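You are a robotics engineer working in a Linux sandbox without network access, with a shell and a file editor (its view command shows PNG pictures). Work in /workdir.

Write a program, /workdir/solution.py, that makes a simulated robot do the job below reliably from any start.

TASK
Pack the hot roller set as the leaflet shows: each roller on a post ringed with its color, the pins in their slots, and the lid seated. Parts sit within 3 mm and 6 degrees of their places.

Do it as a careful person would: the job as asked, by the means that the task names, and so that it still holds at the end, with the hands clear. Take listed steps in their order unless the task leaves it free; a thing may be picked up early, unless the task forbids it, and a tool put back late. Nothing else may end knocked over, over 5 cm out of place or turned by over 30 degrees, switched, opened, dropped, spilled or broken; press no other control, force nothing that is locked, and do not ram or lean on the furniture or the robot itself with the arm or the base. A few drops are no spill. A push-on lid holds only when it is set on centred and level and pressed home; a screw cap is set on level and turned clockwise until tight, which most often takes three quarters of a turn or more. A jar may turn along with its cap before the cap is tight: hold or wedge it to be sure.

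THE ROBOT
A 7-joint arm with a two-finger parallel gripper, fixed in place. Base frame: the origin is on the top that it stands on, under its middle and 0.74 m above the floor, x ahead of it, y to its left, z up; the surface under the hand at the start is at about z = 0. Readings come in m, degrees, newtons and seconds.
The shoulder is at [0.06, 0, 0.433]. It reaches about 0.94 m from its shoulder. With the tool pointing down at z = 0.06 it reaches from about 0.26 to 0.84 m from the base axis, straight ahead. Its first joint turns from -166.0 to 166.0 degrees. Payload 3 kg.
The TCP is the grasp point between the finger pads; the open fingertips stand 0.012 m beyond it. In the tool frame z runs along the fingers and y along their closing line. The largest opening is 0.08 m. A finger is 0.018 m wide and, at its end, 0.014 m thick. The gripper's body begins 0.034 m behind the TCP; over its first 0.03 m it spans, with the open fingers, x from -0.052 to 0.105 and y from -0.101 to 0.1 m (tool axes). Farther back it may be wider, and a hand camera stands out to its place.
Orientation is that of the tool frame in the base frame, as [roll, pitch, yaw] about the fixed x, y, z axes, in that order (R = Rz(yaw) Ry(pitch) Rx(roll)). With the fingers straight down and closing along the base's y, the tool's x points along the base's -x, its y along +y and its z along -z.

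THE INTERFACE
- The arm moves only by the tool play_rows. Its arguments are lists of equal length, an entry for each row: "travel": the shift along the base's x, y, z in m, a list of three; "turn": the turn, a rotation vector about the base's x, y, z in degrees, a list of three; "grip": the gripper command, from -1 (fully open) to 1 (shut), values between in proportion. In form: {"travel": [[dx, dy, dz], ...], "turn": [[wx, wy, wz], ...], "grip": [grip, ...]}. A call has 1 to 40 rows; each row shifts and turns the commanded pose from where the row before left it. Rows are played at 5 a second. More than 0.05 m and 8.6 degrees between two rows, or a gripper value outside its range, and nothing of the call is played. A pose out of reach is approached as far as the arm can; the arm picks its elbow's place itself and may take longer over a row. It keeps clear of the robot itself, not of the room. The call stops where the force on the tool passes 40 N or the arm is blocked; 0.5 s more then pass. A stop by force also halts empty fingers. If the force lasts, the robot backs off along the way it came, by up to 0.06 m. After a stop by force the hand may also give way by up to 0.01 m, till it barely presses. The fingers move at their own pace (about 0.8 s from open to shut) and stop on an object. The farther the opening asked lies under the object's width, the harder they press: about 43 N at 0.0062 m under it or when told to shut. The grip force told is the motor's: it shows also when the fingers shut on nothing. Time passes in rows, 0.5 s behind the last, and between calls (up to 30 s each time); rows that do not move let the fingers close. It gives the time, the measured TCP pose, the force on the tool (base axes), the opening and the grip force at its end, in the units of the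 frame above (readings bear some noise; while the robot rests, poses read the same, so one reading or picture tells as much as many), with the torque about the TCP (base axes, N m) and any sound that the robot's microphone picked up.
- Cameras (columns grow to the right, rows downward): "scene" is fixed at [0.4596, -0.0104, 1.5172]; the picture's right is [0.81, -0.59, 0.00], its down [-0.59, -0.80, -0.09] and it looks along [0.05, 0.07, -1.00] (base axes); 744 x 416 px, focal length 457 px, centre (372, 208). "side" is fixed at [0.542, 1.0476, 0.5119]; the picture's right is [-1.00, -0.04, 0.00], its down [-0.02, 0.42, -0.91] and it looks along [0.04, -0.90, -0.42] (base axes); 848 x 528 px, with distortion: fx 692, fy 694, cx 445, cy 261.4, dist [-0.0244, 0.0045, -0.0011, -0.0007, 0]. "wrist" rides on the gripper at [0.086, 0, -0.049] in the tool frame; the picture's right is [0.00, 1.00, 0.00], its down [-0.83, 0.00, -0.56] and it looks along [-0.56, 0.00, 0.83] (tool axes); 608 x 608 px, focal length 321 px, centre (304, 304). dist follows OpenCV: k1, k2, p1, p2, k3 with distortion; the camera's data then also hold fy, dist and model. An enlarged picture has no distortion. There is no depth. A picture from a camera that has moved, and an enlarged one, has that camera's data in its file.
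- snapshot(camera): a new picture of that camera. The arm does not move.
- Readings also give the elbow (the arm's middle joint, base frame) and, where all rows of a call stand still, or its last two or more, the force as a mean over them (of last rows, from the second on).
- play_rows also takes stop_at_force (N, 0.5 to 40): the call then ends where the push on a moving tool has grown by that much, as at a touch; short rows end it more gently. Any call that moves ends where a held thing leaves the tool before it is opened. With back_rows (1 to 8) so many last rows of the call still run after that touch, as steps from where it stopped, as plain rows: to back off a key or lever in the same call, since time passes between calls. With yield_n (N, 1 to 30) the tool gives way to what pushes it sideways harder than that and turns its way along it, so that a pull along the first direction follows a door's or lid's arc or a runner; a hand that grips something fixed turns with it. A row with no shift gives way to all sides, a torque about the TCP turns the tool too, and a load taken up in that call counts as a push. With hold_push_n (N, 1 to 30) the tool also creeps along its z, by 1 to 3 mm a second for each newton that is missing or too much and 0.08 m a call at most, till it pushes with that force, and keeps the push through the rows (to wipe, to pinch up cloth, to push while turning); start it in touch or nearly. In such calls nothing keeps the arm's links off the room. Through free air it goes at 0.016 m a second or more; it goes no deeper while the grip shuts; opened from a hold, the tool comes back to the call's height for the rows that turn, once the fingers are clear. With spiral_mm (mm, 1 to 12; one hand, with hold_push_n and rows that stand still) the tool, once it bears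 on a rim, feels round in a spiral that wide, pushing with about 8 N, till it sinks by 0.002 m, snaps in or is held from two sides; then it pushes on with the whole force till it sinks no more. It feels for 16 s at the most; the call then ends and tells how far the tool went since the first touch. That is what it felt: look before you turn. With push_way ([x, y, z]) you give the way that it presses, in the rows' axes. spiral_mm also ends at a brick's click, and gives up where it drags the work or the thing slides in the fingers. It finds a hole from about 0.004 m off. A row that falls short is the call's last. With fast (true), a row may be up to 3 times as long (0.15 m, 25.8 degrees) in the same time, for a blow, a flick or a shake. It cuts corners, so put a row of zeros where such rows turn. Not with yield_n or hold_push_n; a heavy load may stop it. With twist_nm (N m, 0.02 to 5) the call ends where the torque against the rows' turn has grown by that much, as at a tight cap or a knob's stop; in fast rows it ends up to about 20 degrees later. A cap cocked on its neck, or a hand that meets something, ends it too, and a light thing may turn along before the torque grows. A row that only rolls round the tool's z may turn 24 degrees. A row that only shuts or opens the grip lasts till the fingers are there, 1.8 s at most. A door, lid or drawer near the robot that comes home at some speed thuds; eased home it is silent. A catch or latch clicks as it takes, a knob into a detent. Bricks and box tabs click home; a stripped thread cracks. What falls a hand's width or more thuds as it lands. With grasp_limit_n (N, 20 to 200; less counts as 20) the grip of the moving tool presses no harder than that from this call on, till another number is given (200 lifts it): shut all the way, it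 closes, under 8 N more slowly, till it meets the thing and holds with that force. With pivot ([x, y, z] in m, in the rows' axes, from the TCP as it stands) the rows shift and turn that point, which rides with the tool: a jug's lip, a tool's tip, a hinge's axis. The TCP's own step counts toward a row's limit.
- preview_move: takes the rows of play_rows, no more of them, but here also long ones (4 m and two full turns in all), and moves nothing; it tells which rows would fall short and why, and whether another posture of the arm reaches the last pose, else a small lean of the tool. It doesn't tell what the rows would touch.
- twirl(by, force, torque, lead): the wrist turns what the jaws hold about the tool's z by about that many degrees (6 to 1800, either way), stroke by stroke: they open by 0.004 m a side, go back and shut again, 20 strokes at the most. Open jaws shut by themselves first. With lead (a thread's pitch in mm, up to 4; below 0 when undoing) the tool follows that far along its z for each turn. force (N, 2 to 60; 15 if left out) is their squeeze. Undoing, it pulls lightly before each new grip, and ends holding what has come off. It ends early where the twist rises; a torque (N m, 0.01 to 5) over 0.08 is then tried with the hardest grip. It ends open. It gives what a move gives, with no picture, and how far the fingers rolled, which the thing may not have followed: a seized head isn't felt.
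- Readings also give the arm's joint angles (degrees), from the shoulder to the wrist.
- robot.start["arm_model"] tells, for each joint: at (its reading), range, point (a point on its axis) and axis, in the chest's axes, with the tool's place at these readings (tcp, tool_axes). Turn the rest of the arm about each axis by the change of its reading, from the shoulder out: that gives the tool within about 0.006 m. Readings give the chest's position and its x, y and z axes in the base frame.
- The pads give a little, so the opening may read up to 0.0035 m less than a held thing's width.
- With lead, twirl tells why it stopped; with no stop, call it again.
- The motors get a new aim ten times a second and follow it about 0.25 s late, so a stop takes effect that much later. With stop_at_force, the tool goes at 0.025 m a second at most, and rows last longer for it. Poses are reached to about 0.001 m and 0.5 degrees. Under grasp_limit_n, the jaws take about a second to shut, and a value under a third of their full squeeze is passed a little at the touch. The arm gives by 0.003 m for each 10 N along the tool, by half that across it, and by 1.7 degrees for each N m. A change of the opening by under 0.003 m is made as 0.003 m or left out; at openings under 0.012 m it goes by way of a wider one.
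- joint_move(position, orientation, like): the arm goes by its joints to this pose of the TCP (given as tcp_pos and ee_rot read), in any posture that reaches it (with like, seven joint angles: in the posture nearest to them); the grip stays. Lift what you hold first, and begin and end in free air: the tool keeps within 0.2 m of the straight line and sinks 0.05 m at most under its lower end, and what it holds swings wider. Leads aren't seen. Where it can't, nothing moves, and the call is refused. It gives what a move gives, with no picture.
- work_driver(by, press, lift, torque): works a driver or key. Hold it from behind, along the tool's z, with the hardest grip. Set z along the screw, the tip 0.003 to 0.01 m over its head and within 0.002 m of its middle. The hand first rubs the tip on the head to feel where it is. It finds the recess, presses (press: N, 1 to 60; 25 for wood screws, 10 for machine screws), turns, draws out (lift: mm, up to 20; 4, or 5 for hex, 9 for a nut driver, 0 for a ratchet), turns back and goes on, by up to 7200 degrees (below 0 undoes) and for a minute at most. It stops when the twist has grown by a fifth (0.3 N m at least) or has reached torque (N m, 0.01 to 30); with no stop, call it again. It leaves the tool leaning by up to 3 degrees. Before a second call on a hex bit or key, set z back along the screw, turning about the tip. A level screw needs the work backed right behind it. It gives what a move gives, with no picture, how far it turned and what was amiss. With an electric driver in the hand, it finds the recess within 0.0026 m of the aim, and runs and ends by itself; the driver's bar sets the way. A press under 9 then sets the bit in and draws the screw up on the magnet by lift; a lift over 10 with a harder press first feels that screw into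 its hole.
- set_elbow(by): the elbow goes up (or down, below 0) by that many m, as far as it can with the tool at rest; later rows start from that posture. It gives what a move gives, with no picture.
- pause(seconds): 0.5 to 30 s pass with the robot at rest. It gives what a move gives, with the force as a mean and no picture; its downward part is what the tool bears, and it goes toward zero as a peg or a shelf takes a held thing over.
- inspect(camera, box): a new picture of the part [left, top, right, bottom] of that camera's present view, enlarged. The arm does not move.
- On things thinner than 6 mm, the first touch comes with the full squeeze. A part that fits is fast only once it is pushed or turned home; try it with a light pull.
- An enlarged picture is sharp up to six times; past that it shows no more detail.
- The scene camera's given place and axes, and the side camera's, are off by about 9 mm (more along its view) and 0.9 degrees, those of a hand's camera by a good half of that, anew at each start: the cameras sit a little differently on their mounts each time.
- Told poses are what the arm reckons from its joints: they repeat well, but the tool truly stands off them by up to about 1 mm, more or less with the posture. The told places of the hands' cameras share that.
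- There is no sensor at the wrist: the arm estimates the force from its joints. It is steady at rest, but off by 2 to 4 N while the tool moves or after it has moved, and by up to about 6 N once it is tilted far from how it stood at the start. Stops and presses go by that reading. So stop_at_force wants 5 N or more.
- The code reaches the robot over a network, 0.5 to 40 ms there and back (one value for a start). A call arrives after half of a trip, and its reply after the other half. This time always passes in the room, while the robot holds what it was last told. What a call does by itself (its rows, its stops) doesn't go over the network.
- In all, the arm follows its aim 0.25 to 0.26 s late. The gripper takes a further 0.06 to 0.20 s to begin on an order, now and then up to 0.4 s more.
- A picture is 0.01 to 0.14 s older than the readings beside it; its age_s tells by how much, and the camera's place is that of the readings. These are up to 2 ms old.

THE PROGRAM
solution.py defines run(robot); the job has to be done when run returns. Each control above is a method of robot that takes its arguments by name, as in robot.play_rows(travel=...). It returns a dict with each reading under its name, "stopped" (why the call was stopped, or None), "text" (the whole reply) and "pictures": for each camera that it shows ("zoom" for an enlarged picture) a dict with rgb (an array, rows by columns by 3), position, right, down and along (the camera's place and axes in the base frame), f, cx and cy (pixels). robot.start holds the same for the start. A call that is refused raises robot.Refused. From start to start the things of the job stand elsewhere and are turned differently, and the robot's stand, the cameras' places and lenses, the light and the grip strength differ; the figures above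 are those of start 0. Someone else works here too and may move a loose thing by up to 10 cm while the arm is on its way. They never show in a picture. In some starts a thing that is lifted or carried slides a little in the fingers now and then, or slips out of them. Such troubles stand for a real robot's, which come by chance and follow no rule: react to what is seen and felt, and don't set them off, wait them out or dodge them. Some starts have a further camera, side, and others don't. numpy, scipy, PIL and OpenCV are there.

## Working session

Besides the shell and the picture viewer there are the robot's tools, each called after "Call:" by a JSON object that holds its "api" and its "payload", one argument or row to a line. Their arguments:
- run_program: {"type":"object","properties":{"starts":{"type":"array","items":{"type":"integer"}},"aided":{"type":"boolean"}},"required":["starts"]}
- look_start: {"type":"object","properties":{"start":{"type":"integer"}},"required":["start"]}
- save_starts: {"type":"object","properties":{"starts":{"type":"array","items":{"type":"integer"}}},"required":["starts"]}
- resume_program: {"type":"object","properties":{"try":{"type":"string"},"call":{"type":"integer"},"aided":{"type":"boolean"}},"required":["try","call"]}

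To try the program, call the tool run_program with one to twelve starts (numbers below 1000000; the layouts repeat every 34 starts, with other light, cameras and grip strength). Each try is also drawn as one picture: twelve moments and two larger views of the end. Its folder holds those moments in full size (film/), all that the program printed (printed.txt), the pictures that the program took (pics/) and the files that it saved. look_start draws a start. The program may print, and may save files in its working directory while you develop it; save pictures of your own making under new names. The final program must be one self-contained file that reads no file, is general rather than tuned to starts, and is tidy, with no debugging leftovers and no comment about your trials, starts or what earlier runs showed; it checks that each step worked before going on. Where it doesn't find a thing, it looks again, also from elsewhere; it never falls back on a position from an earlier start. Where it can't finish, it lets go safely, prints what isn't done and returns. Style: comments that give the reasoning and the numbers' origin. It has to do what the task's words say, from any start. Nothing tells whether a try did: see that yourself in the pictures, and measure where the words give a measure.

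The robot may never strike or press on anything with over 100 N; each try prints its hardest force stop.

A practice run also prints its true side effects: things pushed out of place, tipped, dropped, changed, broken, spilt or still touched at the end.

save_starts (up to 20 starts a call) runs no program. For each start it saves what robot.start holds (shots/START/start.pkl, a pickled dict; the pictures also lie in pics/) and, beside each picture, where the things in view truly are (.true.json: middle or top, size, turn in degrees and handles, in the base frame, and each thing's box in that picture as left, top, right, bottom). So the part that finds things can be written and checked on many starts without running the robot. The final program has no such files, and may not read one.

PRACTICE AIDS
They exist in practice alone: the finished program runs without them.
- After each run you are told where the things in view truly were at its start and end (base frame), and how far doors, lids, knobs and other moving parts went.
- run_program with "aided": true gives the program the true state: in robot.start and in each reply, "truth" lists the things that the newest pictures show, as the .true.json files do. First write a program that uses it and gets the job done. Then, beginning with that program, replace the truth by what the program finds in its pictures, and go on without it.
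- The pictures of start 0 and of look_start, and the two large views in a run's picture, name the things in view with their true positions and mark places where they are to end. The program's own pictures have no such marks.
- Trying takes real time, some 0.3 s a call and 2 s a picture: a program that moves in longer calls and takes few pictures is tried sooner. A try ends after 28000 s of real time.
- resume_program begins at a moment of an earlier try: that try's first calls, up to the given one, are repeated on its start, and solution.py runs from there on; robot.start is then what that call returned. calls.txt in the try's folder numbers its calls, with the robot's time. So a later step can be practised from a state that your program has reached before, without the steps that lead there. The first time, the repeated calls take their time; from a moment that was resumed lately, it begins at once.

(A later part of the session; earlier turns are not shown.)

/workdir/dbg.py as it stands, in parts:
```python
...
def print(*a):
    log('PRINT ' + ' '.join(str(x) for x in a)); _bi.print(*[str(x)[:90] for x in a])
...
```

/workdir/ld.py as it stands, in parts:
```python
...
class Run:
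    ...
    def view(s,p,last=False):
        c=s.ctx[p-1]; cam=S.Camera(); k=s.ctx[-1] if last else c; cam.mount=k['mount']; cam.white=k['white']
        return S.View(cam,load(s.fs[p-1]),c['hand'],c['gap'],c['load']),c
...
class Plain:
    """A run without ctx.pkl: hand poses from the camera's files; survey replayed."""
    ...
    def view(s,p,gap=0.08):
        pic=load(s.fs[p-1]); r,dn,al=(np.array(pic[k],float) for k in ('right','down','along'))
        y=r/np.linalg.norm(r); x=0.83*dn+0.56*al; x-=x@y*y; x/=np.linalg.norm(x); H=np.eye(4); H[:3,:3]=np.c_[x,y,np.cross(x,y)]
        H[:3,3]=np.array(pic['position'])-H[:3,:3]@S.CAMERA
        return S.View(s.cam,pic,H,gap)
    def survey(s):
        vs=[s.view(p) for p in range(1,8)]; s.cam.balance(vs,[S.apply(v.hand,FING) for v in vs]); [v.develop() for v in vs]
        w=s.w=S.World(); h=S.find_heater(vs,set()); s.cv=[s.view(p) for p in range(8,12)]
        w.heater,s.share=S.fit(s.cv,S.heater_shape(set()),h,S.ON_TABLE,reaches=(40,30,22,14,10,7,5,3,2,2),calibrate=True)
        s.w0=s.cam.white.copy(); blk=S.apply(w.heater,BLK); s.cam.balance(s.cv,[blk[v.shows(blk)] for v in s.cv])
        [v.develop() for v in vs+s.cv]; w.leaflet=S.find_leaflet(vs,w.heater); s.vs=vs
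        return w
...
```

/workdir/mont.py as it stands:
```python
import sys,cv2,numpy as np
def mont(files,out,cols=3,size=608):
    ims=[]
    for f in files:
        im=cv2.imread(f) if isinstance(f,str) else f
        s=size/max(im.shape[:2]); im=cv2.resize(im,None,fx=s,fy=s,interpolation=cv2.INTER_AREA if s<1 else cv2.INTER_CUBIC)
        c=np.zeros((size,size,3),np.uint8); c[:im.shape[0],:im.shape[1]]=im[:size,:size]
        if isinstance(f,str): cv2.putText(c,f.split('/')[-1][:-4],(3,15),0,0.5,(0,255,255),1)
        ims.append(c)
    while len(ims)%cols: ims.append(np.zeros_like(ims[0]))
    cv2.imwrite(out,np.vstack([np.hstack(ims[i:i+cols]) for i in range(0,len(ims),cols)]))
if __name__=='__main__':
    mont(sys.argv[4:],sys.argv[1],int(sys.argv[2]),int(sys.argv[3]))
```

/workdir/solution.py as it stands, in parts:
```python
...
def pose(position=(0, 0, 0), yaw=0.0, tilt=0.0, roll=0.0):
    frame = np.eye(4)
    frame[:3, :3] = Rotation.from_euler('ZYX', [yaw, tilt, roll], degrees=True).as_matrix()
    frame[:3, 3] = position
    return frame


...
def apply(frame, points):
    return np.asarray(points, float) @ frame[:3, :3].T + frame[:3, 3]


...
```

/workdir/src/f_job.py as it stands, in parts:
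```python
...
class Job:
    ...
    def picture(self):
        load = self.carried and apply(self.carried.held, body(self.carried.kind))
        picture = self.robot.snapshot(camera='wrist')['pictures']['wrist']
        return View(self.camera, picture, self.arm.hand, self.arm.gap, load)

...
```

Call:
{"api": "run_program", "payload": {
  "starts": [194,195,196,197,198,199,200,201,202,203,204,205]
}}

```text
start 194: the program ran to its end; ended at 504 s after 360 calls; force stops 0; side effects: none; picture: runs/039_start194/film.png
truly, at the start (base frame, m): roller heater middle [0.402, -0.003, 0.046], turned -121.0 degrees; jumbo roller middle [0.752, -0.316, 0.031], turned -66.0 degrees; jumbo roller middle [0.749, -0.165, 0.031], turned -60.0 degrees; jumbo roller middle [0.817, -0.276, 0.031], turned 158.0 degrees; jumbo roller middle [0.588, -0.172, 0.031], turned -115.0 degrees; large roller middle [0.683, -0.032, 0.031], turned -130.0 degrees; large roller middle [0.615, -0.081, 0.031], turned 116.0 degrees; large roller middle [0.502, -0.143, 0.031], turned 60.0 degrees; small roller middle [0.837, -0.166, 0.031], turned -175.0 degrees; small roller middle [0.563, -0.336, 0.031], turned -158.0 degrees; roller pin middle [0.215, 0.058, 0.035], turned -17.0 degrees; roller pin middle [0.224, 0.087, 0.035], turned -17.0 degrees; roller pin middle [0.233, 0.115, 0.035], turned -17.0 degrees; roller pin middle [0.241, 0.141, 0.035], turned -17.0 degrees; roller pin middle [0.25, 0.169, 0.035], turned -17.0 degrees; roller lid middle [0.311, 0.427, 0.051], turned 32.0 degrees
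truly, at the end (base frame, m): roller heater middle [0.402, -0.003, 0.046], turned -121.0 degrees; jumbo roller middle [0.457, 0.027, 0.077], turned -37.0 degrees; jumbo roller middle [0.43, -0.02, 0.077], turned -46.0 degrees; jumbo roller middle [0.485, 0.074, 0.077], turned -172.0 degrees; jumbo roller middle [0.401, -0.068, 0.077], turned -101.0 degrees; large roller middle [0.406, 0.071, 0.077], turned -55.0 degrees; large roller middle [0.382, 0.031, 0.077], turned 176.0 degrees; large roller middle [0.43, 0.112, 0.077], turned 74.0 degrees; small roller middle [0.339, -0.041, 0.077], turned 92.0 degrees; small roller middle [0.36, -0.007, 0.077], turned -113.0 degrees; roller pin middle [0.345, -0.101, 0.08], turned 59.0 degrees; roller pin middle [0.301, -0.075, 0.08], turned 59.0 degrees; roller pin middle [0.384, -0.125, 0.08], turned 60.0 degrees; roller pin middle [0.324, -0.089, 0.08], turned 59.0 degrees; roller pin middle [0.363, -0.112, 0.08], turned 59.0 degrees; roller lid middle [0.402, -0.004, 0.09], turned 59.0 degrees
Done: all rollers and pins are packed and the lid is seated.

start 195: the program ran to its end; ended at 502 s after 373 calls; force stops 0; side effects: none; picture: runs/039_start195/film.png
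truly, at the start (base frame, m): roller heater middle [0.569, 0.012, 0.046], turned -135.0 degrees; jumbo roller middle [0.358, 0.021, 0.031], turned -112.0 degrees; jumbo roller middle [0.368, 0.209, 0.031], turned 16.0 degrees; jumbo roller middle [0.294, -0.036, 0.031], turned 31.0 degrees; jumbo roller middle [0.206, -0.168, 0.031], turned -28.0 degrees; large roller middle [0.409, -0.213, 0.031], turned -5.0 degrees; large roller middle [0.35, -0.165, 0.031], turned -37.0 degrees; large roller middle [0.409, 0.08, 0.031], turned 41.0 degrees; small roller middle [0.538, 0.267, 0.031], turned -160.0 degrees; small roller middle [0.287, -0.112, 0.031], turned -59.0 degrees; roller pin middle [0.688, 0.239, 0.035], turned -121.0 degrees; roller pin middle [0.714, 0.223, 0.035], turned -121.0 degrees; roller pin middle [0.74, 0.208, 0.035], turned -121.0 degrees; roller pin middle [0.763, 0.194, 0.035], turned -121.0 degrees; roller pin middle [0.788, 0.179, 0.035], turned -121.0 degrees; roller lid middle [0.781, 0.473, 0.051], turned 139.0 degrees
truly, at the end (base frame, m): roller heater middle [0.569, 0.012, 0.046], turned -135.0 degrees; jumbo roller middle [0.592, -0.011, 0.077], turned -128.0 degrees; jumbo roller middle [0.631, 0.027, 0.077], turned -15.0 degrees; jumbo roller middle [0.552, -0.05, 0.077], turned 30.0 degrees; jumbo roller middle [0.67, 0.066, 0.077], turned 33.0 degrees; large roller middle [0.592, 0.084, 0.077], turned 85.0 degrees; large roller middle [0.559, 0.05, 0.077], turned 38.0 degrees; large roller middle [0.625, 0.117, 0.077], turned 11.0 degrees; small roller middle [0.528, 0.019, 0.077], turned -175.0 degrees; small roller middle [0.499, -0.01, 0.077], turned -44.0 degrees; roller pin middle [0.454, -0.033, 0.08], turned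 -135.0 degrees; roller pin middle [0.473, -0.052, 0.08], turned -135.0 degrees; roller pin middle [0.49, -0.069, 0.08], turned -135.0 degrees; roller pin middle [0.524, -0.103, 0.08], turned -135.0 degrees; roller pin middle [0.505, -0.084, 0.08], turned -135.0 degrees; roller lid middle [0.57, 0.012, 0.09], turned 45.0 degrees
Done: all rollers and pins are packed and the lid is seated.

start 196: the program ran to its end; ended at 693 s after 517 calls; force stops 0; side effects: none; picture: runs/039_start196/film.png
truly, at the start (base frame, m): roller heater middle [0.336, -0.056, 0.046], turned 41.0 degrees; jumbo roller middle [0.7, -0.218, 0.031], turned -121.0 degrees; jumbo roller middle [0.687, -0.089, 0.031], turned 65.0 degrees; jumbo roller middle [0.87, -0.192, 0.031], turned 135.0 degrees; jumbo roller middle [0.826, -0.136, 0.031], turned -130.0 degrees; large roller middle [0.523, -0.052, 0.031], turned 159.0 degrees; large roller middle [0.43, -0.164, 0.031], turned -143.0 degrees; large roller middle [0.547, -0.134, 0.031], turned 107.0 degrees; small roller middle [0.468, -0.241, 0.031], turned -122.0 degrees; small roller middle [0.61, -0.406, 0.031], turned 15.0 degrees; roller pin middle [0.229, 0.039, 0.035], turned -22.0 degrees; roller pin middle [0.24, 0.067, 0.035], turned -22.0 degrees; roller pin middle [0.252, 0.094, 0.035], turned -22.0 degrees; roller pin middle [0.262, 0.119, 0.035], turned -22.0 degrees; roller pin middle [0.273, 0.147, 0.035], turned -22.0 degrees; roller lid middle [0.252, 0.384, 0.051], turned -126.0 degrees
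truly, at the end (base frame, m): roller heater middle [0.336, -0.056, 0.046], turned 41.0 degrees; jumbo roller middle [0.274, -0.068, 0.077], turned -127.0 degrees; jumbo roller middle [0.232, -0.103, 0.077], turned 46.0 degrees; jumbo roller middle [0.356, 0.004, 0.077], turned -123.0 degrees; jumbo roller middle [0.314, -0.031, 0.077], turned 151.0 degrees; large roller middle [0.344, -0.095, 0.077], turned -114.0 degrees; large roller middle [0.309, -0.126, 0.077], turned -147.0 degrees; large roller middle [0.273, -0.156, 0.077], turned 118.0 degrees; small roller middle [0.408, -0.039, 0.077], turned -95.0 degrees; small roller middle [0.377, -0.066, 0.077], turned 38.0 degrees; roller pin middle [0.389, 0.056, 0.08], turned 41.0 degrees; roller pin middle [0.422, 0.018, 0.08], turned 41.0 degrees; roller pin middle [0.452, -0.016, 0.08], turned 41.0 degrees; roller pin middle [0.404, 0.038, 0.08], turned 41.0 degrees; roller pin middle [0.436, 0.002, 0.08], turned -139.0 degrees; roller lid middle [0.335, -0.056, 0.09], turned -139.0 degrees
Setback: the pin slipped out of the fingers.
Setback: no grip leaves room for the pin.
Done: all rollers and pins are packed and the lid is seated.

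start 197: the program ran to its end; ended at 524 s after 376 calls; force stops 0; side effects: none; picture: runs/039_start197/film.png
truly, at the start (base frame, m): roller heater middle [0.295, 0.427, 0.046], turned -172.0 degrees; jumbo roller middle [0.21, 0.129, 0.031], turned -139.0 degrees; jumbo roller middle [0.359, 0.254, 0.031], turned 84.0 degrees; jumbo roller middle [0.514, -0.047, 0.031], turned -62.0 degrees; jumbo roller middle [0.357, 0.181, 0.031], turned 90.0 degrees; large roller middle [0.352, -0.033, 0.031], turned -59.0 degrees; large roller middle [0.456, 0.16, 0.031], turned -89.0 degrees; large roller middle [0.418, 0.029, 0.031], turned 23.0 degrees; small roller middle [0.095, 0.31, 0.031], turned -166.0 degrees; small roller middle [0.446, 0.252, 0.031], turned 86.0 degrees; roller pin middle [0.289, 0.581, 0.035], turned -78.0 degrees; roller pin middle [0.318, 0.587, 0.035], turned -78.0 degrees; roller pin middle [0.348, 0.593, 0.035], turned -78.0 degrees; roller pin middle [0.374, 0.598, 0.035], turned -78.0 degrees; roller pin middle [0.403, 0.604, 0.035], turned -78.0 degrees; roller lid middle [0.386, 0.784, 0.051], turned 149.0 degrees
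truly, at the end (base frame, m): roller heater middle [0.295, 0.427, 0.046], turned -172.0 degrees; jumbo roller middle [0.408, 0.412, 0.077], turned -86.0 degrees; jumbo roller middle [0.3, 0.396, 0.077], turned 65.0 degrees; jumbo roller middle [0.245, 0.388, 0.077], turned -21.0 degrees; jumbo roller middle [0.354, 0.403, 0.077], turned 99.0 degrees; large roller middle [0.309, 0.465, 0.077], turned -6.0 degrees; large roller middle [0.356, 0.472, 0.077], turned -95.0 degrees; large roller middle [0.402, 0.479, 0.077], turned 31.0 degrees; small roller middle [0.226, 0.453, 0.077], turned -7.0 degrees; small roller middle [0.265, 0.459, 0.077], turned 81.0 degrees; roller pin middle [0.176, 0.458, 0.08], turned -172.0 degrees; roller pin middle [0.179, 0.436, 0.08], turned -172.0 degrees; roller pin middle [0.19, 0.364, 0.08], turned -172.0 degrees; roller pin middle [0.183, 0.412, 0.08], turned -172.0 degrees; roller pin middle [0.187, 0.386, 0.08], turned -172.0 degrees; roller lid middle [0.296, 0.428, 0.09], turned -172.0 degrees
Done: all rollers and pins are packed and the lid is seated.

start 198: the program ran to its end; ended at 523 s after 368 calls; force stops 0; side effects: none; picture: runs/039_start198/film.png
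truly, at the start (base frame, m): roller heater middle [0.271, 0.303, 0.046], turned -94.0 degrees; jumbo roller middle [0.471, 0.075, 0.031], turned -174.0 degrees; jumbo roller middle [0.275, -0.078, 0.031], turned -158.0 degrees; jumbo roller middle [0.309, -0.216, 0.031], turned 92.0 degrees; jumbo roller middle [0.414, 0.162, 0.031], turned -82.0 degrees; large roller middle [0.183, 0.082, 0.031], turned 62.0 degrees; large roller middle [0.427, -0.099, 0.031], turned -26.0 degrees; large roller middle [0.439, 0.324, 0.031], turned 107.0 degrees; small roller middle [0.272, 0.024, 0.031], turned -35.0 degrees; small roller middle [0.334, -0.048, 0.031], turned -26.0 degrees; roller pin middle [0.192, 0.543, 0.035], turned -97.0 degrees; roller pin middle [0.222, 0.539, 0.035], turned -97.0 degrees; roller pin middle [0.252, 0.535, 0.035], turned -97.0 degrees; roller pin middle [0.278, 0.532, 0.035], turned -97.0 degrees; roller pin middle [0.308, 0.529, 0.035], turned -97.0 degrees; roller lid middle [0.366, 0.699, 0.051], turned -173.0 degrees
truly, at the end (base frame, m): roller heater middle [0.271, 0.303, 0.046], turned -94.0 degrees; jumbo roller middle [0.299, 0.246, 0.077], turned -133.0 degrees; jumbo roller middle [0.303, 0.3, 0.077], turned -88.0 degrees; jumbo roller middle [0.306, 0.355, 0.077], turned 178.0 degrees; jumbo roller middle [0.311, 0.411, 0.077], turned -57.0 degrees; large roller middle [0.244, 0.42, 0.077], turned 178.0 degrees; large roller middle [0.238, 0.325, 0.077], turned 76.0 degrees; large roller middle [0.241, 0.372, 0.077], turned 162.0 degrees; small roller middle [0.235, 0.281, 0.077], turned 5.0 degrees; small roller middle [0.232, 0.24, 0.077], turned 14.0 degrees; roller pin middle [0.262, 0.191, 0.08], turned -94.0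 degrees; roller pin middle [0.312, 0.187, 0.08], turned 86.0 degrees; roller pin middle [0.288, 0.188, 0.08], turned -94.0 degrees; roller pin middle [0.217, 0.194, 0.08], turned -94.0 degrees; roller pin middle [0.24, 0.192, 0.08], turned -94.0 degrees; roller lid middle [0.272, 0.303, 0.09], turned -94.0 degrees
Done: all rollers and pins are packed and the lid is seated.

start 199: the program ran to its end; ended at 588 s after 405 calls; force stops 0; side effects: none; picture: runs/039_start199/film.png
truly, at the start (base frame, m): roller heater middle [0.121, 0.374, 0.046], turned -3.0 degrees; jumbo roller middle [0.213, 0.211, 0.031], turned -28.0 degrees; jumbo roller middle [0.452, 0.218, 0.031], turned -54.0 degrees; jumbo roller middle [0.412, 0.093, 0.031], turned 87.0 degrees; jumbo roller middle [0.294, 0.088, 0.031], turned 93.0 degrees; large roller middle [0.368, -0.084, 0.031], turned 93.0 degrees; large roller middle [0.201, -0.186, 0.031], turned -171.0 degrees; large roller middle [0.374, -0.167, 0.031], turned -169.0 degrees; small roller middle [0.456, 0.007, 0.031], turned 65.0 degrees; small roller middle [0.314, -0.062, 0.031], turned -44.0 degrees; roller pin middle [0.35, 0.487, 0.035], turned -51.0 degrees; roller pin middle [0.374, 0.505, 0.035], turned -51.0 degrees; roller pin middle [0.397, 0.524, 0.035], turned -51.0 degrees; roller pin middle [0.418, 0.541, 0.035], turned -51.0 degrees; roller pin middle [0.441, 0.56, 0.035], turned -51.0 degrees; roller lid middle [0.314, 0.721, 0.051], turned 2.0 degrees
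truly, at the end (base frame, m): roller heater middle [0.121, 0.374, 0.046], turned -3.0 degrees; jumbo roller middle [0.013, 0.412, 0.077], turned 59.0 degrees; jumbo roller middle [0.123, 0.406, 0.077], turned 35.0 degrees; jumbo roller middle [0.068, 0.408, 0.077], turned 145.0 degrees; jumbo roller middle [0.178, 0.403, 0.077], turned 135.0 degrees; large roller middle [0.053, 0.343, 0.077], turned 120.0 degrees; large roller middle [0.006, 0.344, 0.077], turned -7.0 degrees; large roller middle [0.099, 0.339, 0.077], turned -127.0 degrees; small roller middle [0.144, 0.337, 0.077], turned -164.0 degrees; small roller middle [0.185, 0.335, 0.077], turned 87.0 degrees; roller pin middle [0.231, 0.32, 0.08], turned 177.0 degrees; roller pin middle [0.233, 0.346, 0.08], turned 177.0 degrees; roller pin middle [0.234, 0.367, 0.08], turned 177.0 degrees; roller pin middle [0.236, 0.392, 0.08], turned 177.0 degrees; roller pin middle [0.237, 0.418, 0.08], turned 177.0 degrees; roller lid middle [0.122, 0.374, 0.09], turned 177.0 degrees
Done: all rollers and pins are packed and the lid is seated.

start 200: the program ran to its end; ended at 578 s after 403 calls; force stops 0; side effects: none; picture: runs/039_start200/film.png
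truly, at the start (base frame, m): roller heater middle [0.372, 0.096, 0.046], turned 116.0 degrees; jumbo roller middle [0.46, -0.161, 0.031], turned -37.0 degrees; jumbo roller middle [0.21, -0.045, 0.031], turned -89.0 degrees; jumbo roller middle [0.215, -0.391, 0.031], turned 34.0 degrees; jumbo roller middle [0.359, -0.142, 0.031], turned 35.0 degrees; large roller middle [0.133, -0.429, 0.031], turned 5.0 degrees; large roller middle [0.272, -0.205, 0.031], turned 42.0 degrees; large roller middle [0.062, -0.272, 0.031], turned -65.0 degrees; small roller middle [0.207, -0.306, 0.031], turned -145.0 degrees; small roller middle [0.102, -0.313, 0.031], turned -38.0 degrees; roller pin middle [0.559, 0.163, 0.035], turned -139.0 degrees; roller pin middle [0.578, 0.14, 0.035], turned -139.0 degrees; roller pin middle [0.598, 0.117, 0.035], turned -139.0 degrees; roller pin middle [0.615, 0.097, 0.035], turned -139.0 degrees; roller pin middle [0.635, 0.074, 0.035], turned -139.0 degrees; roller lid middle [0.753, 0.278, 0.051], turned 76.0 degrees
truly, at the end (base frame, m): roller heater middle [0.372, 0.096, 0.046], turned 116.0 degrees; jumbo roller middle [0.343, 0.082, 0.077], turned 49.0 degrees; jumbo roller middle [0.319, 0.133, 0.077], turned -33.0 degrees; jumbo roller middle [0.366, 0.033, 0.077], turned 149.0 degrees; jumbo roller middle [0.39, -0.016, 0.077], turned 72.0 degrees; large roller middle [0.432, 0.051, 0.077], turned 122.0 degrees; large roller middle [0.452, 0.009, 0.077], turned 39.0 degrees; large roller middle [0.412, 0.094, 0.077], turned -23.0 degrees; small roller middle [0.393, 0.133, 0.077], turned -16.0 degrees; small roller middle [0.375, 0.17, 0.077], turned 106.0 degrees; roller pin middle [0.281, 0.178, 0.08], turned -64.0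 degrees; roller pin middle [0.365, 0.219, 0.08], turned -64.0 degrees; roller pin middle [0.344, 0.208, 0.08], turned -64.0 degrees; roller pin middle [0.322, 0.198, 0.08], turned -64.0 degrees; roller pin middle [0.3, 0.187, 0.08], turned -64.0 degrees; roller lid middle [0.371, 0.097, 0.09], turned 116.0 degrees
Setback: a jumbo roller is not seated.
Done: all rollers and pins are packed and the lid is seated.

start 201: the program ran to its end; ended at 521 s after 384 calls; force stops 0; side effects: none; picture: runs/039_start201/film.png
truly, at the start (base frame, m): roller heater middle [0.413, -0.015, 0.046], turned -46.0 degrees; jumbo roller middle [0.71, -0.195, 0.031], turned 60.0 degrees; jumbo roller middle [0.308, -0.109, 0.031], turned 11.0 degrees; jumbo roller middle [0.579, -0.308, 0.031], turned -44.0 degrees; jumbo roller middle [0.744, -0.117, 0.031], turned -60.0 degrees; large roller middle [0.511, 0.091, 0.031], turned -92.0 degrees; large roller middle [0.635, -0.151, 0.031], turned -131.0 degrees; large roller middle [0.782, -0.387, 0.031], turned -125.0 degrees; small roller middle [0.673, -0.082, 0.031], turned 118.0 degrees; small roller middle [0.821, -0.135, 0.031], turned 127.0 degrees; roller pin middle [0.245, 0.128, 0.035], turned -48.0 degrees; roller pin middle [0.267, 0.148, 0.035], turned -48.0 degrees; roller pin middle [0.29, 0.168, 0.035], turned -48.0 degrees; roller pin middle [0.309, 0.186, 0.035], turned -48.0 degrees; roller pin middle [0.332, 0.206, 0.035], turned -48.0 degrees; roller lid middle [0.247, 0.361, 0.051], turned -151.0 degrees
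truly, at the end (base frame, m): roller heater middle [0.413, -0.015, 0.046], turned -46.0 degrees; jumbo roller middle [0.398, 0.046, 0.077], turned 75.0 degrees; jumbo roller middle [0.36, 0.086, 0.077], turned 11.0 degrees; jumbo roller middle [0.436, 0.007, 0.077], turned -30.0 degrees; jumbo roller middle [0.474, -0.033, 0.077], turned -75.0 degrees; large roller middle [0.31, 0.042, 0.077], turned -108.0 degrees; large roller middle [0.342, 0.009, 0.077], turned -147.0 degrees; large roller middle [0.374, -0.025, 0.077], turned -21.0 degrees; small roller middle [0.405, -0.057, 0.077], turned 88.0 degrees; small roller middle [0.433, -0.086, 0.077], turned 35.0 degrees; roller pin middle [0.459, -0.129, 0.08], turned -46.0 degrees; roller pin middle [0.475, -0.112, 0.08], turned -46.0 degrees; roller pin middle [0.491, -0.096, 0.08], turned -46.0 degrees; roller pin middle [0.508, -0.08, 0.08], turned -46.0 degrees; roller pin middle [0.526, -0.064, 0.08], turned 134.0 degrees; roller lid middle [0.414, -0.015, 0.09], turned 134.0 degrees
Done: all rollers and pins are packed and the lid is seated.

start 202: the program ran to its end; ended at 528 s after 377 calls; force stops 0; side effects: none; picture: runs/039_start202/film.png
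truly, at the start (base frame, m): roller heater middle [0.421, -0.106, 0.046], turned 80.0 degrees; jumbo roller middle [-0.017, -0.347, 0.031], turned -71.0 degrees; jumbo roller middle [-0.033, -0.264, 0.031], turned -88.0 degrees; jumbo roller middle [0.111, -0.247, 0.031], turned 42.0 degrees; jumbo roller middle [0.328, -0.325, 0.031], turned 77.0 degrees; large roller middle [0.235, -0.415, 0.031], turned 161.0 degrees; large roller middle [0.255, -0.334, 0.031], turned 10.0 degrees; large roller middle [0.505, -0.383, 0.031], turned -146.0 degrees; small roller middle [0.11, -0.447, 0.031], turned -119.0 degrees; small roller middle [0.34, -0.414, 0.031], turned 147.0 degrees; roller pin middle [0.629, -0.33, 0.035], turned 152.0 degrees; roller pin middle [0.615, -0.357, 0.035], turned 152.0 degrees; roller pin middle [0.601, -0.383, 0.035], turned 152.0 degrees; roller pin middle [0.588, -0.407, 0.035], turned 152.0 degrees; roller pin middle [0.574, -0.433, 0.035], turned 152.0 degrees; roller lid middle [0.827, -0.3, 0.051], turned 111.0 degrees
truly, at the end (base frame, m): roller heater middle [0.421, -0.106, 0.046], turned 80.0 degrees; jumbo roller middle [0.39, -0.1, 0.077], turned 40.0 degrees; jumbo roller middle [0.38, -0.154, 0.077], turned 37.0 degrees; jumbo roller middle [0.37, -0.208, 0.077], turned 105.0 degrees; jumbo roller middle [0.399, -0.046, 0.077], turned 171.0 degrees; large roller middle [0.436, -0.224, 0.077], turned 166.0 degrees; large roller middle [0.444, -0.178, 0.077], turned -15.0 degrees; large roller middle [0.452, -0.131, 0.077], turned 157.0 degrees; small roller middle [0.46, -0.088, 0.077], turned -9.0 degrees; small roller middle [0.467, -0.048, 0.077], turned -134.0 degrees; roller pin middle [0.393, 0.014, 0.08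], turned -100.0 degrees; roller pin middle [0.416, 0.01, 0.08], turned -100.0 degrees; roller pin middle [0.44, 0.005, 0.08], turned -100.0 degrees; roller pin middle [0.464, 0.001, 0.08], turned -100.0 degrees; roller pin middle [0.49, -0.004, 0.08], turned -100.0 degrees; roller lid middle [0.421, -0.106, 0.09], turned -100.0 degrees
Done: all rollers and pins are packed and the lid is seated.

start 203: the program ran to its end; ended at 520 s after 375 calls; force stops 0; side effects: none; picture: runs/039_start203/film.png
truly, at the start (base frame, m): roller heater middle [0.514, 0.26, 0.046], turned -33.0 degrees; jumbo roller middle [0.31, 0.201, 0.031], turned -56.0 degrees; jumbo roller middle [0.382, -0.082, 0.031], turned 71.0 degrees; jumbo roller middle [0.461, 0.024, 0.031], turned -155.0 degrees; jumbo roller middle [0.284, 0.003, 0.031], turned -58.0 degrees; large roller middle [0.612, 0.024, 0.031], turned 121.0 degrees; large roller middle [0.503, -0.156, 0.031], turned 143.0 degrees; large roller middle [0.264, 0.143, 0.031], turned -52.0 degrees; small roller middle [0.719, 0.151, 0.031], turned -7.0 degrees; small roller middle [0.477, -0.084, 0.031], turned 93.0 degrees; roller pin middle [0.673, 0.377, 0.035], turned -144.0 degrees; roller pin middle [0.691, 0.353, 0.035], turned -144.0 degrees; roller pin middle [0.709, 0.329, 0.035], turned -144.0 degrees; roller pin middle [0.725, 0.307, 0.035], turned -144.0 degrees; roller pin middle [0.742, 0.283, 0.035], turned -144.0 degrees; roller lid middle [0.766, 0.514, 0.051], turned -29.0 degrees
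truly, at the end (base frame, m): roller heater middle [0.514, 0.26, 0.046], turned -33.0 degrees; jumbo roller middle [0.439, 0.347, 0.077], turned -13.0 degrees; jumbo roller middle [0.532, 0.286, 0.077], turned 84.0 degrees; jumbo roller middle [0.577, 0.256, 0.077], turned -173.0 degrees; jumbo roller middle [0.485, 0.316, 0.077], turned -17.0 degrees; large roller middle [0.4, 0.292, 0.077], turned 118.0 degrees; large roller middle [0.439, 0.267, 0.077], turned 139.0 degrees; large roller middle [0.478, 0.241, 0.077], turned -70.0 degrees; small roller middle [0.515, 0.217, 0.077], turned -40.0 degrees; small roller middle [0.549, 0.194, 0.077], turned -166.0 degrees; roller pin middle [0.61, 0.199, 0.08], turned 147.0 degrees; roller pin middle [0.622, 0.219, 0.08], turned 147.0 degrees; roller pin middle [0.595, 0.177, 0.08], turned -33.0 degrees; roller pin middle [0.583, 0.159, 0.08], turned -33.0 degrees; roller pin middle [0.634, 0.238, 0.08], turned 147.0 degrees; roller lid middle [0.514, 0.26, 0.09], turned -33.0 degrees
Done: all rollers and pins are packed and the lid is seated.

start 204: the program ran to its end; ended at 515 s after 376 calls; force stops 0; side effects: none; picture: runs/039_start204/film.png
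truly, at the start (base frame, m): roller heater middle [0.527, 0.205, 0.046], turned 138.0 degrees; jumbo roller middle [0.533, -0.122, 0.031], turned -173.0 degrees; jumbo roller middle [0.678, -0.003, 0.031], turned 80.0 degrees; jumbo roller middle [0.577, -0.043, 0.031], turned -25.0 degrees; jumbo roller middle [0.393, -0.036, 0.031], turned -174.0 degrees; large roller middle [0.501, -0.294, 0.031], turned -152.0 degrees; large roller middle [0.195, -0.226, 0.031], turned 10.0 degrees; large roller middle [0.23, -0.022, 0.031], turned -23.0 degrees; small roller middle [0.271, 0.096, 0.031], turned 64.0 degrees; small roller middle [0.37, -0.336, 0.031], turned 129.0 degrees; roller pin middle [0.66, 0.386, 0.035], turned -160.0 degrees; roller pin middle [0.67, 0.357, 0.035], turned -160.0 degrees; roller pin middle [0.68, 0.329, 0.035], turned -160.0 degrees; roller pin middle [0.689, 0.304, 0.035], turned -160.0 degrees; roller pin middle [0.7, 0.276, 0.035], turned -160.0 degrees; roller lid middle [0.817, 0.433, 0.051], turned 134.0 degrees
truly, at the end (base frame, m): roller heater middle [0.527, 0.205, 0.046], turned 138.0 degrees; jumbo roller middle [0.589, 0.108, 0.077], turned -169.0 degrees; jumbo roller middle [0.466, 0.217, 0.077], turned 129.0 degrees; jumbo roller middle [0.506, 0.181, 0.077], turned -37.0 degrees; jumbo roller middle [0.547, 0.145, 0.077], turned 174.0 degrees; large roller middle [0.601, 0.186, 0.077], turned -148.0 degrees; large roller middle [0.566, 0.218, 0.077], turned 134.0 degrees; large roller middle [0.636, 0.156, 0.077], turned -36.0 degrees; small roller middle [0.503, 0.274, 0.077], turned 112.0 degrees; small roller middle [0.533, 0.247, 0.077], turned 149.0 degrees; roller pin middle [0.459, 0.298, 0.08], turned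 -41.0 degrees; roller pin middle [0.475, 0.317, 0.08], turned -42.0 degrees; roller pin middle [0.444, 0.281, 0.08], turned -42.0 degrees; roller pin middle [0.428, 0.263, 0.08], turned -42.0 degrees; roller pin middle [0.412, 0.245, 0.08], turned -42.0 degrees; roller lid middle [0.527, 0.205, 0.09], turned 138.0 degrees
Done: all rollers and pins are packed and the lid is seated.

start 205: the program ran to its end; ended at 545 s after 374 calls; force stops 0; side effects: none; picture: runs/039_start205/film.png
truly, at the start (base frame, m): roller heater middle [0.173, 0.376, 0.046], turned -16.0 degrees; jumbo roller middle [0.216, -0.134, 0.031], turned 2.0 degrees; jumbo roller middle [0.407, 0.306, 0.031], turned -171.0 degrees; jumbo roller middle [0.288, 0.002, 0.031], turned 146.0 degrees; jumbo roller middle [0.433, -0.062, 0.031], turned 144.0 degrees; large roller middle [0.19, 0.107, 0.031], turned 39.0 degrees; large roller middle [0.35, 0.09, 0.031], turned -168.0 degrees; large roller middle [0.433, 0.388, 0.031], turned 4.0 degrees; small roller middle [0.302, 0.143, 0.031], turned -113.0 degrees; small roller middle [0.375, 0.161, 0.031], turned -25.0 degrees; roller pin middle [0.279, 0.545, 0.035], turned -75.0 degrees; roller pin middle [0.308, 0.553, 0.035], turned -75.0 degrees; roller pin middle [0.337, 0.561, 0.035], turned -75.0 degrees; roller pin middle [0.363, 0.568, 0.035], turned -75.0 degrees; roller pin middle [0.392, 0.576, 0.035], turned -75.0 degrees; roller lid middle [0.333, 0.721, 0.051], turned -171.0 degrees
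truly, at the end (base frame, m): roller heater middle [0.173, 0.376, 0.046], turned -16.0 degrees; jumbo roller middle [0.129, 0.422, 0.077], turned 135.0 degrees; jumbo roller middle [0.182, 0.406, 0.077], turned -112.0 degrees; jumbo roller middle [0.234, 0.392, 0.077], turned -155.0 degrees; jumbo roller middle [0.076, 0.438, 0.077], turned -112.0 degrees; large roller middle [0.054, 0.374, 0.077], turned -142.0 degrees; large roller middle [0.144, 0.348, 0.077], turned -18.0 degrees; large roller middle [0.099, 0.361, 0.077], turned 138.0 degrees; small roller middle [0.226, 0.324, 0.077], turned -27.0 degrees; small roller middle [0.186, 0.336, 0.077], turned 63.0 degrees; roller pin middle [0.268, 0.3, 0.08], turned -16.0 degrees; roller pin middle [0.275, 0.323, 0.08], turned -16.0 degrees; roller pin middle [0.289, 0.369, 0.08], turned -16.0 degrees; roller pin middle [0.282, 0.346, 0.08], turned -16.0 degrees; roller pin middle [0.296, 0.392, 0.08], turned -16.0 degrees; roller lid middle [0.172, 0.377, 0.09], turned -16.0 degrees
Done: all rollers and pins are packed and the lid is seated.
```

```bash
cd /workdir && cmp solution.py good_038.py; cat > t36.py <<'E'
import numpy as np, solution as S
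# true end places as run_program reported them: heater x y yaw | 9 rollers x y | 5 pins x y yaw | lid x y yaw (mm)
D={194:"402 -3 -121|457 27 430 -20 485 74 401 -68 406 71 382 31 430 112 339 -41 360 -7|345 -101 59 301 -75 59 384 -125 60 324 -89 59 363 -112 59|402 -4 59",
195:"569 12 -135|592 -11 631 27 552 -50 670 66 592 84 559 50 625 117 528 19 499 -10|454 -33 -135 473 -52 -135 490 -69 -135 524 -103 -135 505 -84 -135|570 12 45",
196:"336 -56 41|274 -68 232 -103 356 4 314 -31 344 -95 309 -126 273 -156 408 -39 377 -66|389 56 41 422 18 41 452 -16 41 404 38 41 436 2 -139|335 -56 -139",
197:"295 427 -172|408 412 300 396 245 388 354 403 309 465 356 472 402 479 226 453 265 459|176 458 -172 179 436 -172 190 364 -172 183 412 -172 187 386 -172|296 428 -172",
198:"271 303 -94|299 246 303 300 306 355 311 411 244 420 238 325 241 372 235 281 232 240|262 191 -94 312 187 86 288 188 -94 217 194 -94 240 192 -94|272 303 -94",
199:"121 374 -3|13 412 123 406 68 408 178 403 53 343 6 344 99 339 144 337 185 335|231 320 177 233 346 177 234 367 177 236 392 177 237 418 177|122 374 177",
200:"372 96 116|343 82 319 133 366 33 390 -16 432 51 452 9 412 94 393 133 375 170|281 178 -64 365 219 -64 344 208 -64 322 198 -64 300 187 -64|371 97 116",
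201:"413 -15 -46|398 46 360 86 436 7 474 -33 310 42 342 9 374 -25 405 -57 433 -86|459 -129 -46 475 -112 -46 491 -96 -46 508 -80 -46 526 -64 134|414 -15 134",
202:"421 -106 80|390 -100 380 -154 370 -208 399 -46 436 -224 444 -178 452 -131 460 -88 467 -48|393 14 -100 416 10 -100 440 5 -100 464 1 -100 490 -4 -100|421 -106 -100",
203:"514 260 -33|439 347 532 286 577 256 485 316 400 292 439 267 478 241 515 217 549 194|610 199 147 622 219 147 595 177 -33 583 159 -33 634 238 147|514 260 -33",
204:"527 205 138|589 108 466 217 506 181 547 145 601 186 566 218 636 156 503 274 533 247|459 298 -41 475 317 -42 444 281 -42 428 263 -42 412 245 -42|527 205 138",
205:"173 376 -16|129 422 182 406 234 392 76 438 54 374 144 348 99 361 226 324 186 336|268 300 -16 275 323 -16 289 369 -16 282 346 -16 296 392 -16|172 377 -16"}
kinds=[k for k,_ in S.SEATS]
for n,s in D.items():
    h,r,p,l=[np.array(x.split(),float) for x in s.split('|')]
    pts=np.vstack([r.reshape(-1,2),p.reshape(-1,3)[:,:2],l[:2]])/1000
    best=None
    for dy in np.linspace(-.5,.5,11):      # the heater's turn is told to a whole degree
        H=S.pose((h[0]/1000,h[1]/1000,0),h[2]+dy); seats=np.array([S.apply(H,at)[:2] for _,at in S.SEATS])
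        M=np.linalg.norm(pts[:,None]-seats,axis=2)+9*np.not_equal.outer(kinds,kinds); e=M.min(1)*1000
        if best is None or (e[:9]**2).sum()<(best[0][:9]**2).sum(): best=e,len(set(M.argmin(1)))
    e,cnt=best; yaw=np.abs((np.append(p[2::3],l[2])-h[2]+90)%180-90).max()
    print(n,'seats used',cnt,'worst mm: rollers %.1f pins %.1f lid %.1f'%(e[:9].max(),e[9:14].max(),e[14]),'turn',yaw)
E
python3 t36.py
```

```text
194 seats used 15 worst mm: rollers 1.3 pins 2.1 lid 1.0 turn 1.0
195 seats used 15 worst mm: rollers 1.4 pins 2.2 lid 1.0 turn 0.0
196 seats used 15 worst mm: rollers 1.3 pins 2.4 lid 1.0 turn 0.0
197 seats used 15 worst mm: rollers 1.4 pins 2.0 lid 1.4 turn 0.0
198 seats used 15 worst mm: rollers 1.0 pins 2.0 lid 1.0 turn 0.0
199 seats used 15 worst mm: rollers 1.1 pins 1.8 lid 1.0 turn 0.0
200 seats used 15 worst mm: rollers 1.0 pins 1.8 lid 1.4 turn 0.0
201 seats used 15 worst mm: rollers 1.3 pins 2.2 lid 1.0 turn 0.0
202 seats used 15 worst mm: rollers 0.6 pins 2.5 lid 0.0 turn 0.0
203 seats used 15 worst mm: rollers 1.3 pins 1.5 lid 0.0 turn 0.0
204 seats used 15 worst mm: rollers 2.0 pins 2.2 lid 0.0 turn 1.0
205 seats used 15 worst mm: rollers 1.3 pins 1.8 lid 1.4 turn 0.0
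```

View /workdir/runs/039_start196/film.png

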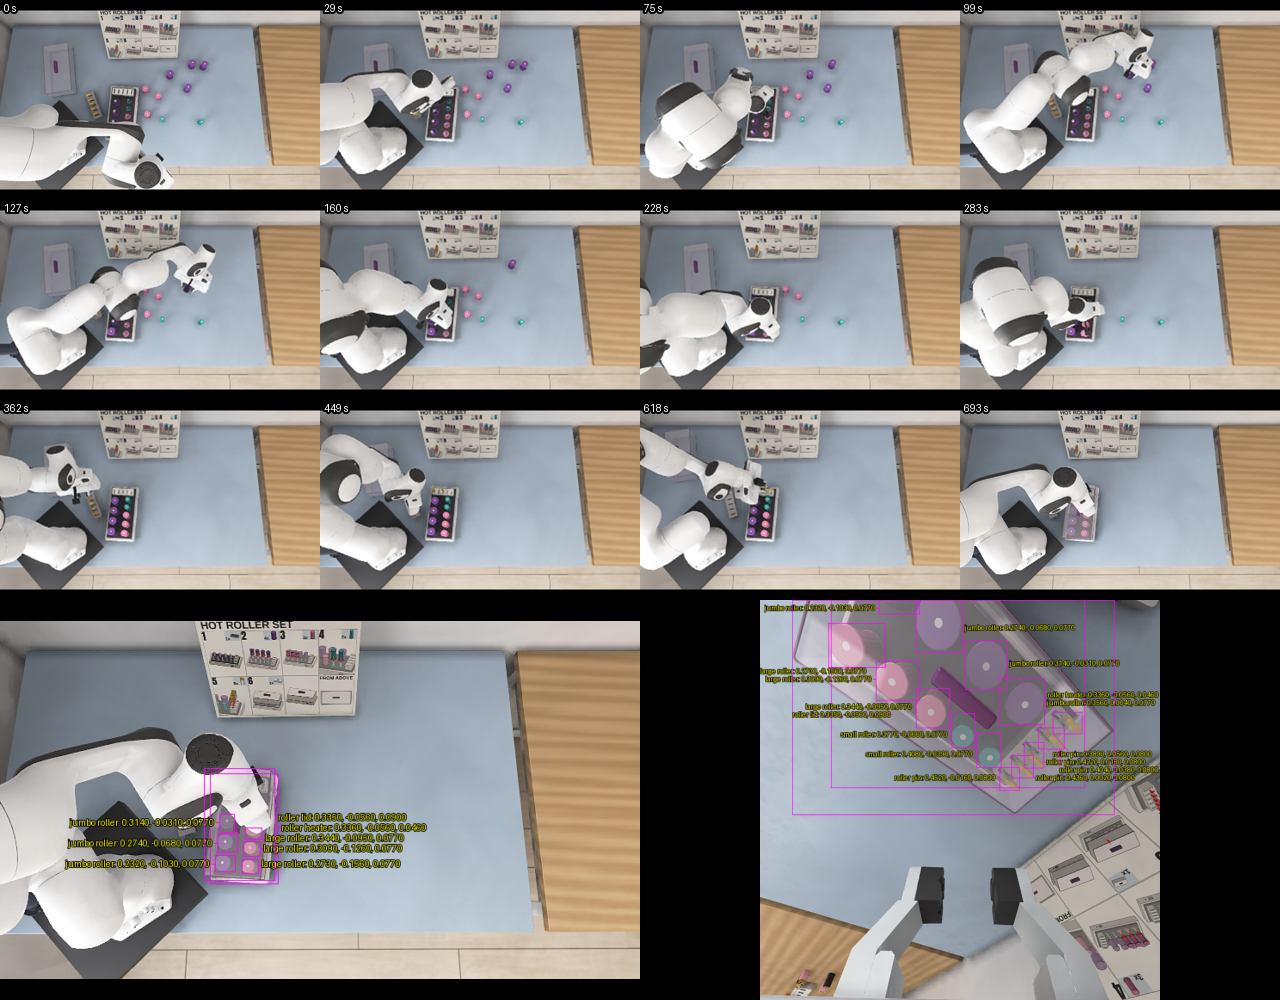

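```bash
cd /workdir && cat > t37.py <<'E'
from ld import *
P=Plain('039_start200'); w=P.survey(); ims=[]
L=[l.split() for l in open(P.d+'/calls.txt')]; snaps=[i for i,l in enumerate(L) if l[3]=='snapshot']
for p in range(12,32):
    v=P.view(p); ims.append(cv2.putText(cv2.resize(v.raw[...,::-1],(304,304)),'%d t%s'%(p,L[snaps[p-1]][1]),(4,18),0,.6,(0,255,0),2))
cv2.imwrite('pics/m200.png',np.vstack([np.hstack(ims[k:k+5]) for k in range(0,20,5)]))
E
python3 t37.py
```

```text
(no output)
```

View /workdir/pics/m200.png

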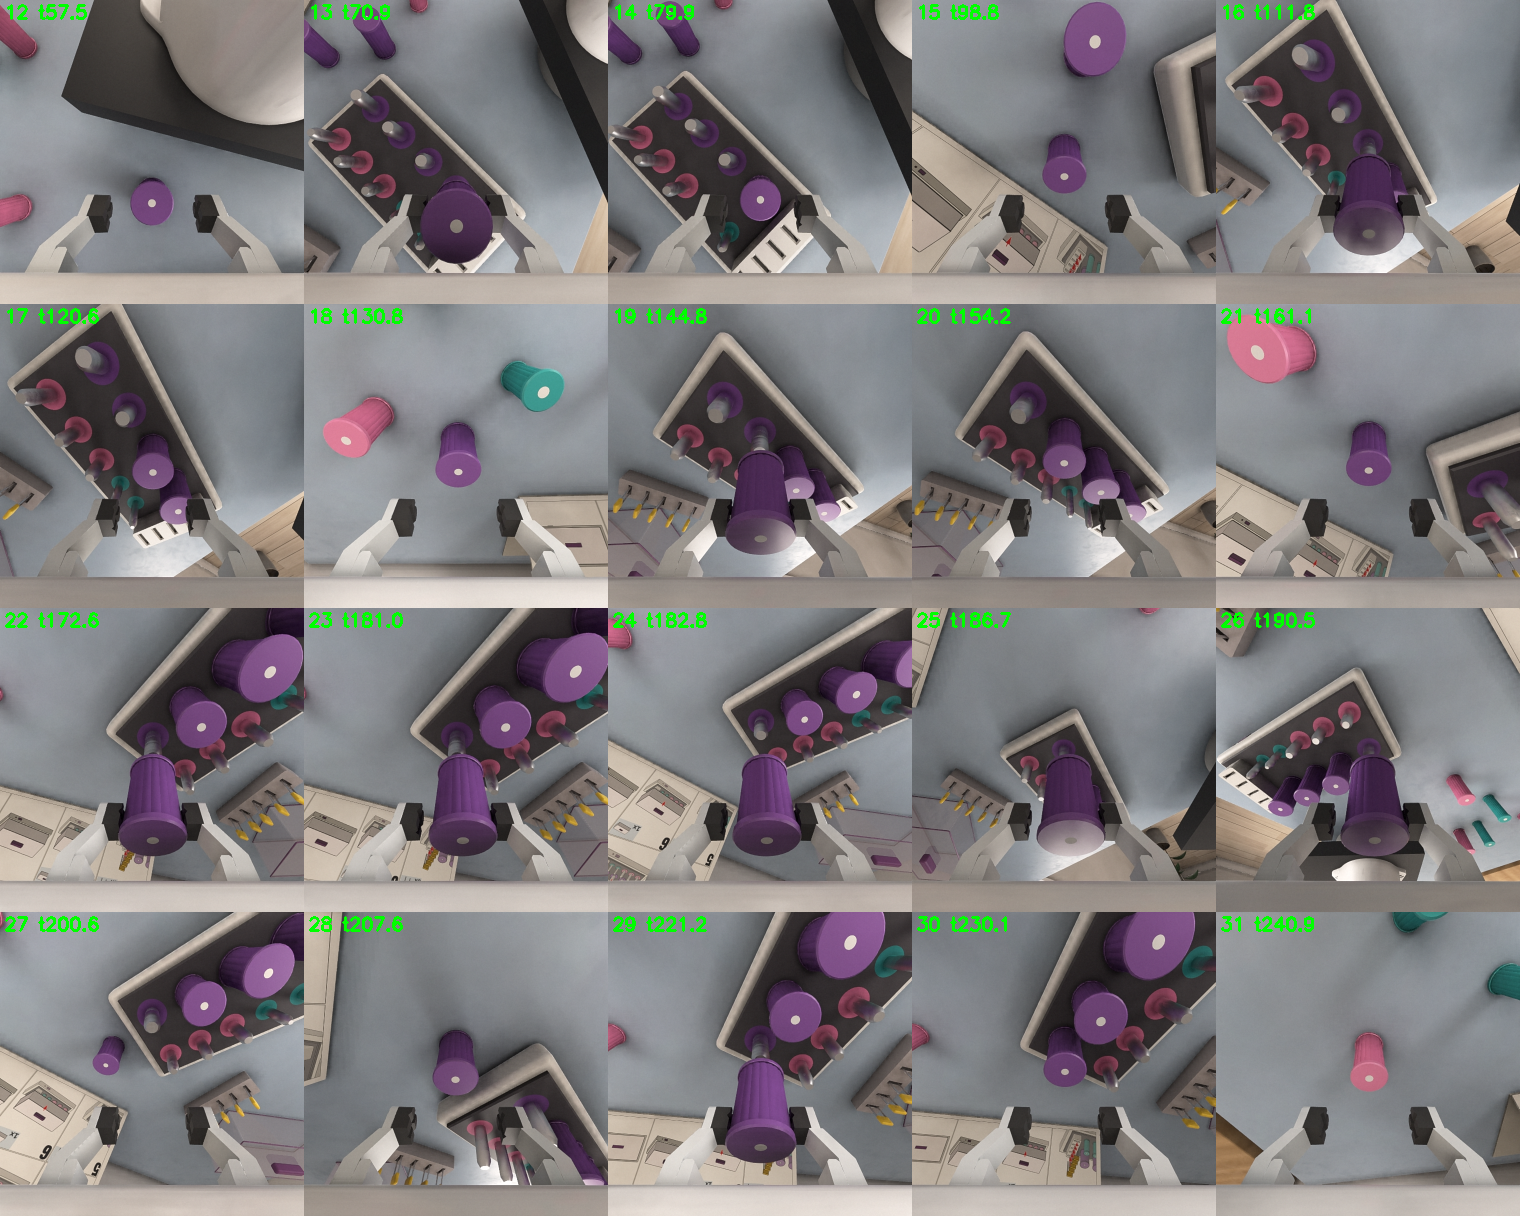

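```bash
cd /workdir; ls; wc -l src/*.py solution.py; cat runs/039_start200/printed.txt; ls runs/039_start200; wc -l runs/039_start200/calls.txt
```

```text
ba.py
ba2.py
ba3.py
build.sh
chk.py
dbg.py
drop.py
ed.py
exp1.py
geo.py
good_023.py
good_029.py
good_037.py
good_038.py
kin.py
ld.py
leaf.pkl
lib0.py
mkres.py
mont.py
o1.txt
o2.txt
pics
plantest.py
pt.sh
rep.py
runs
shots
solution.py
src
src_v1
src_v2
start0
summ.py
t1.py
t10.py
t11.py
t12.py
t13.py
t14.py
t15.py
t16.py
t17.py
t18.py
t2.py
t20.py
t21.py
t22.py
t23.py
t24.py
t25.py
t26.py
t27.py
t28.py
t29.py
t3.py
t30.py
t31.py
t32.py
t33.py
t34.py
t35.py
t36.py
t37.py
t4.py
t5.py
t6.py
t7.py
t8.py
t9.py
t9b.py
white.pkl
   212 src/a_geometry.py
   489 src/b_vision.py
   232 src/c_world.py
   228 src/d_motion.py
   364 src/e_plan.py
   499 src/f_job.py
  2024 solution.py
  4048 total
Setback: a jumbo roller is not seated.
Done: all rollers and pins are packed and the lid is seated.
calls.txt
film
film.png
pics
printed.txt
solution.py
403 runs/039_start200/calls.txt
```

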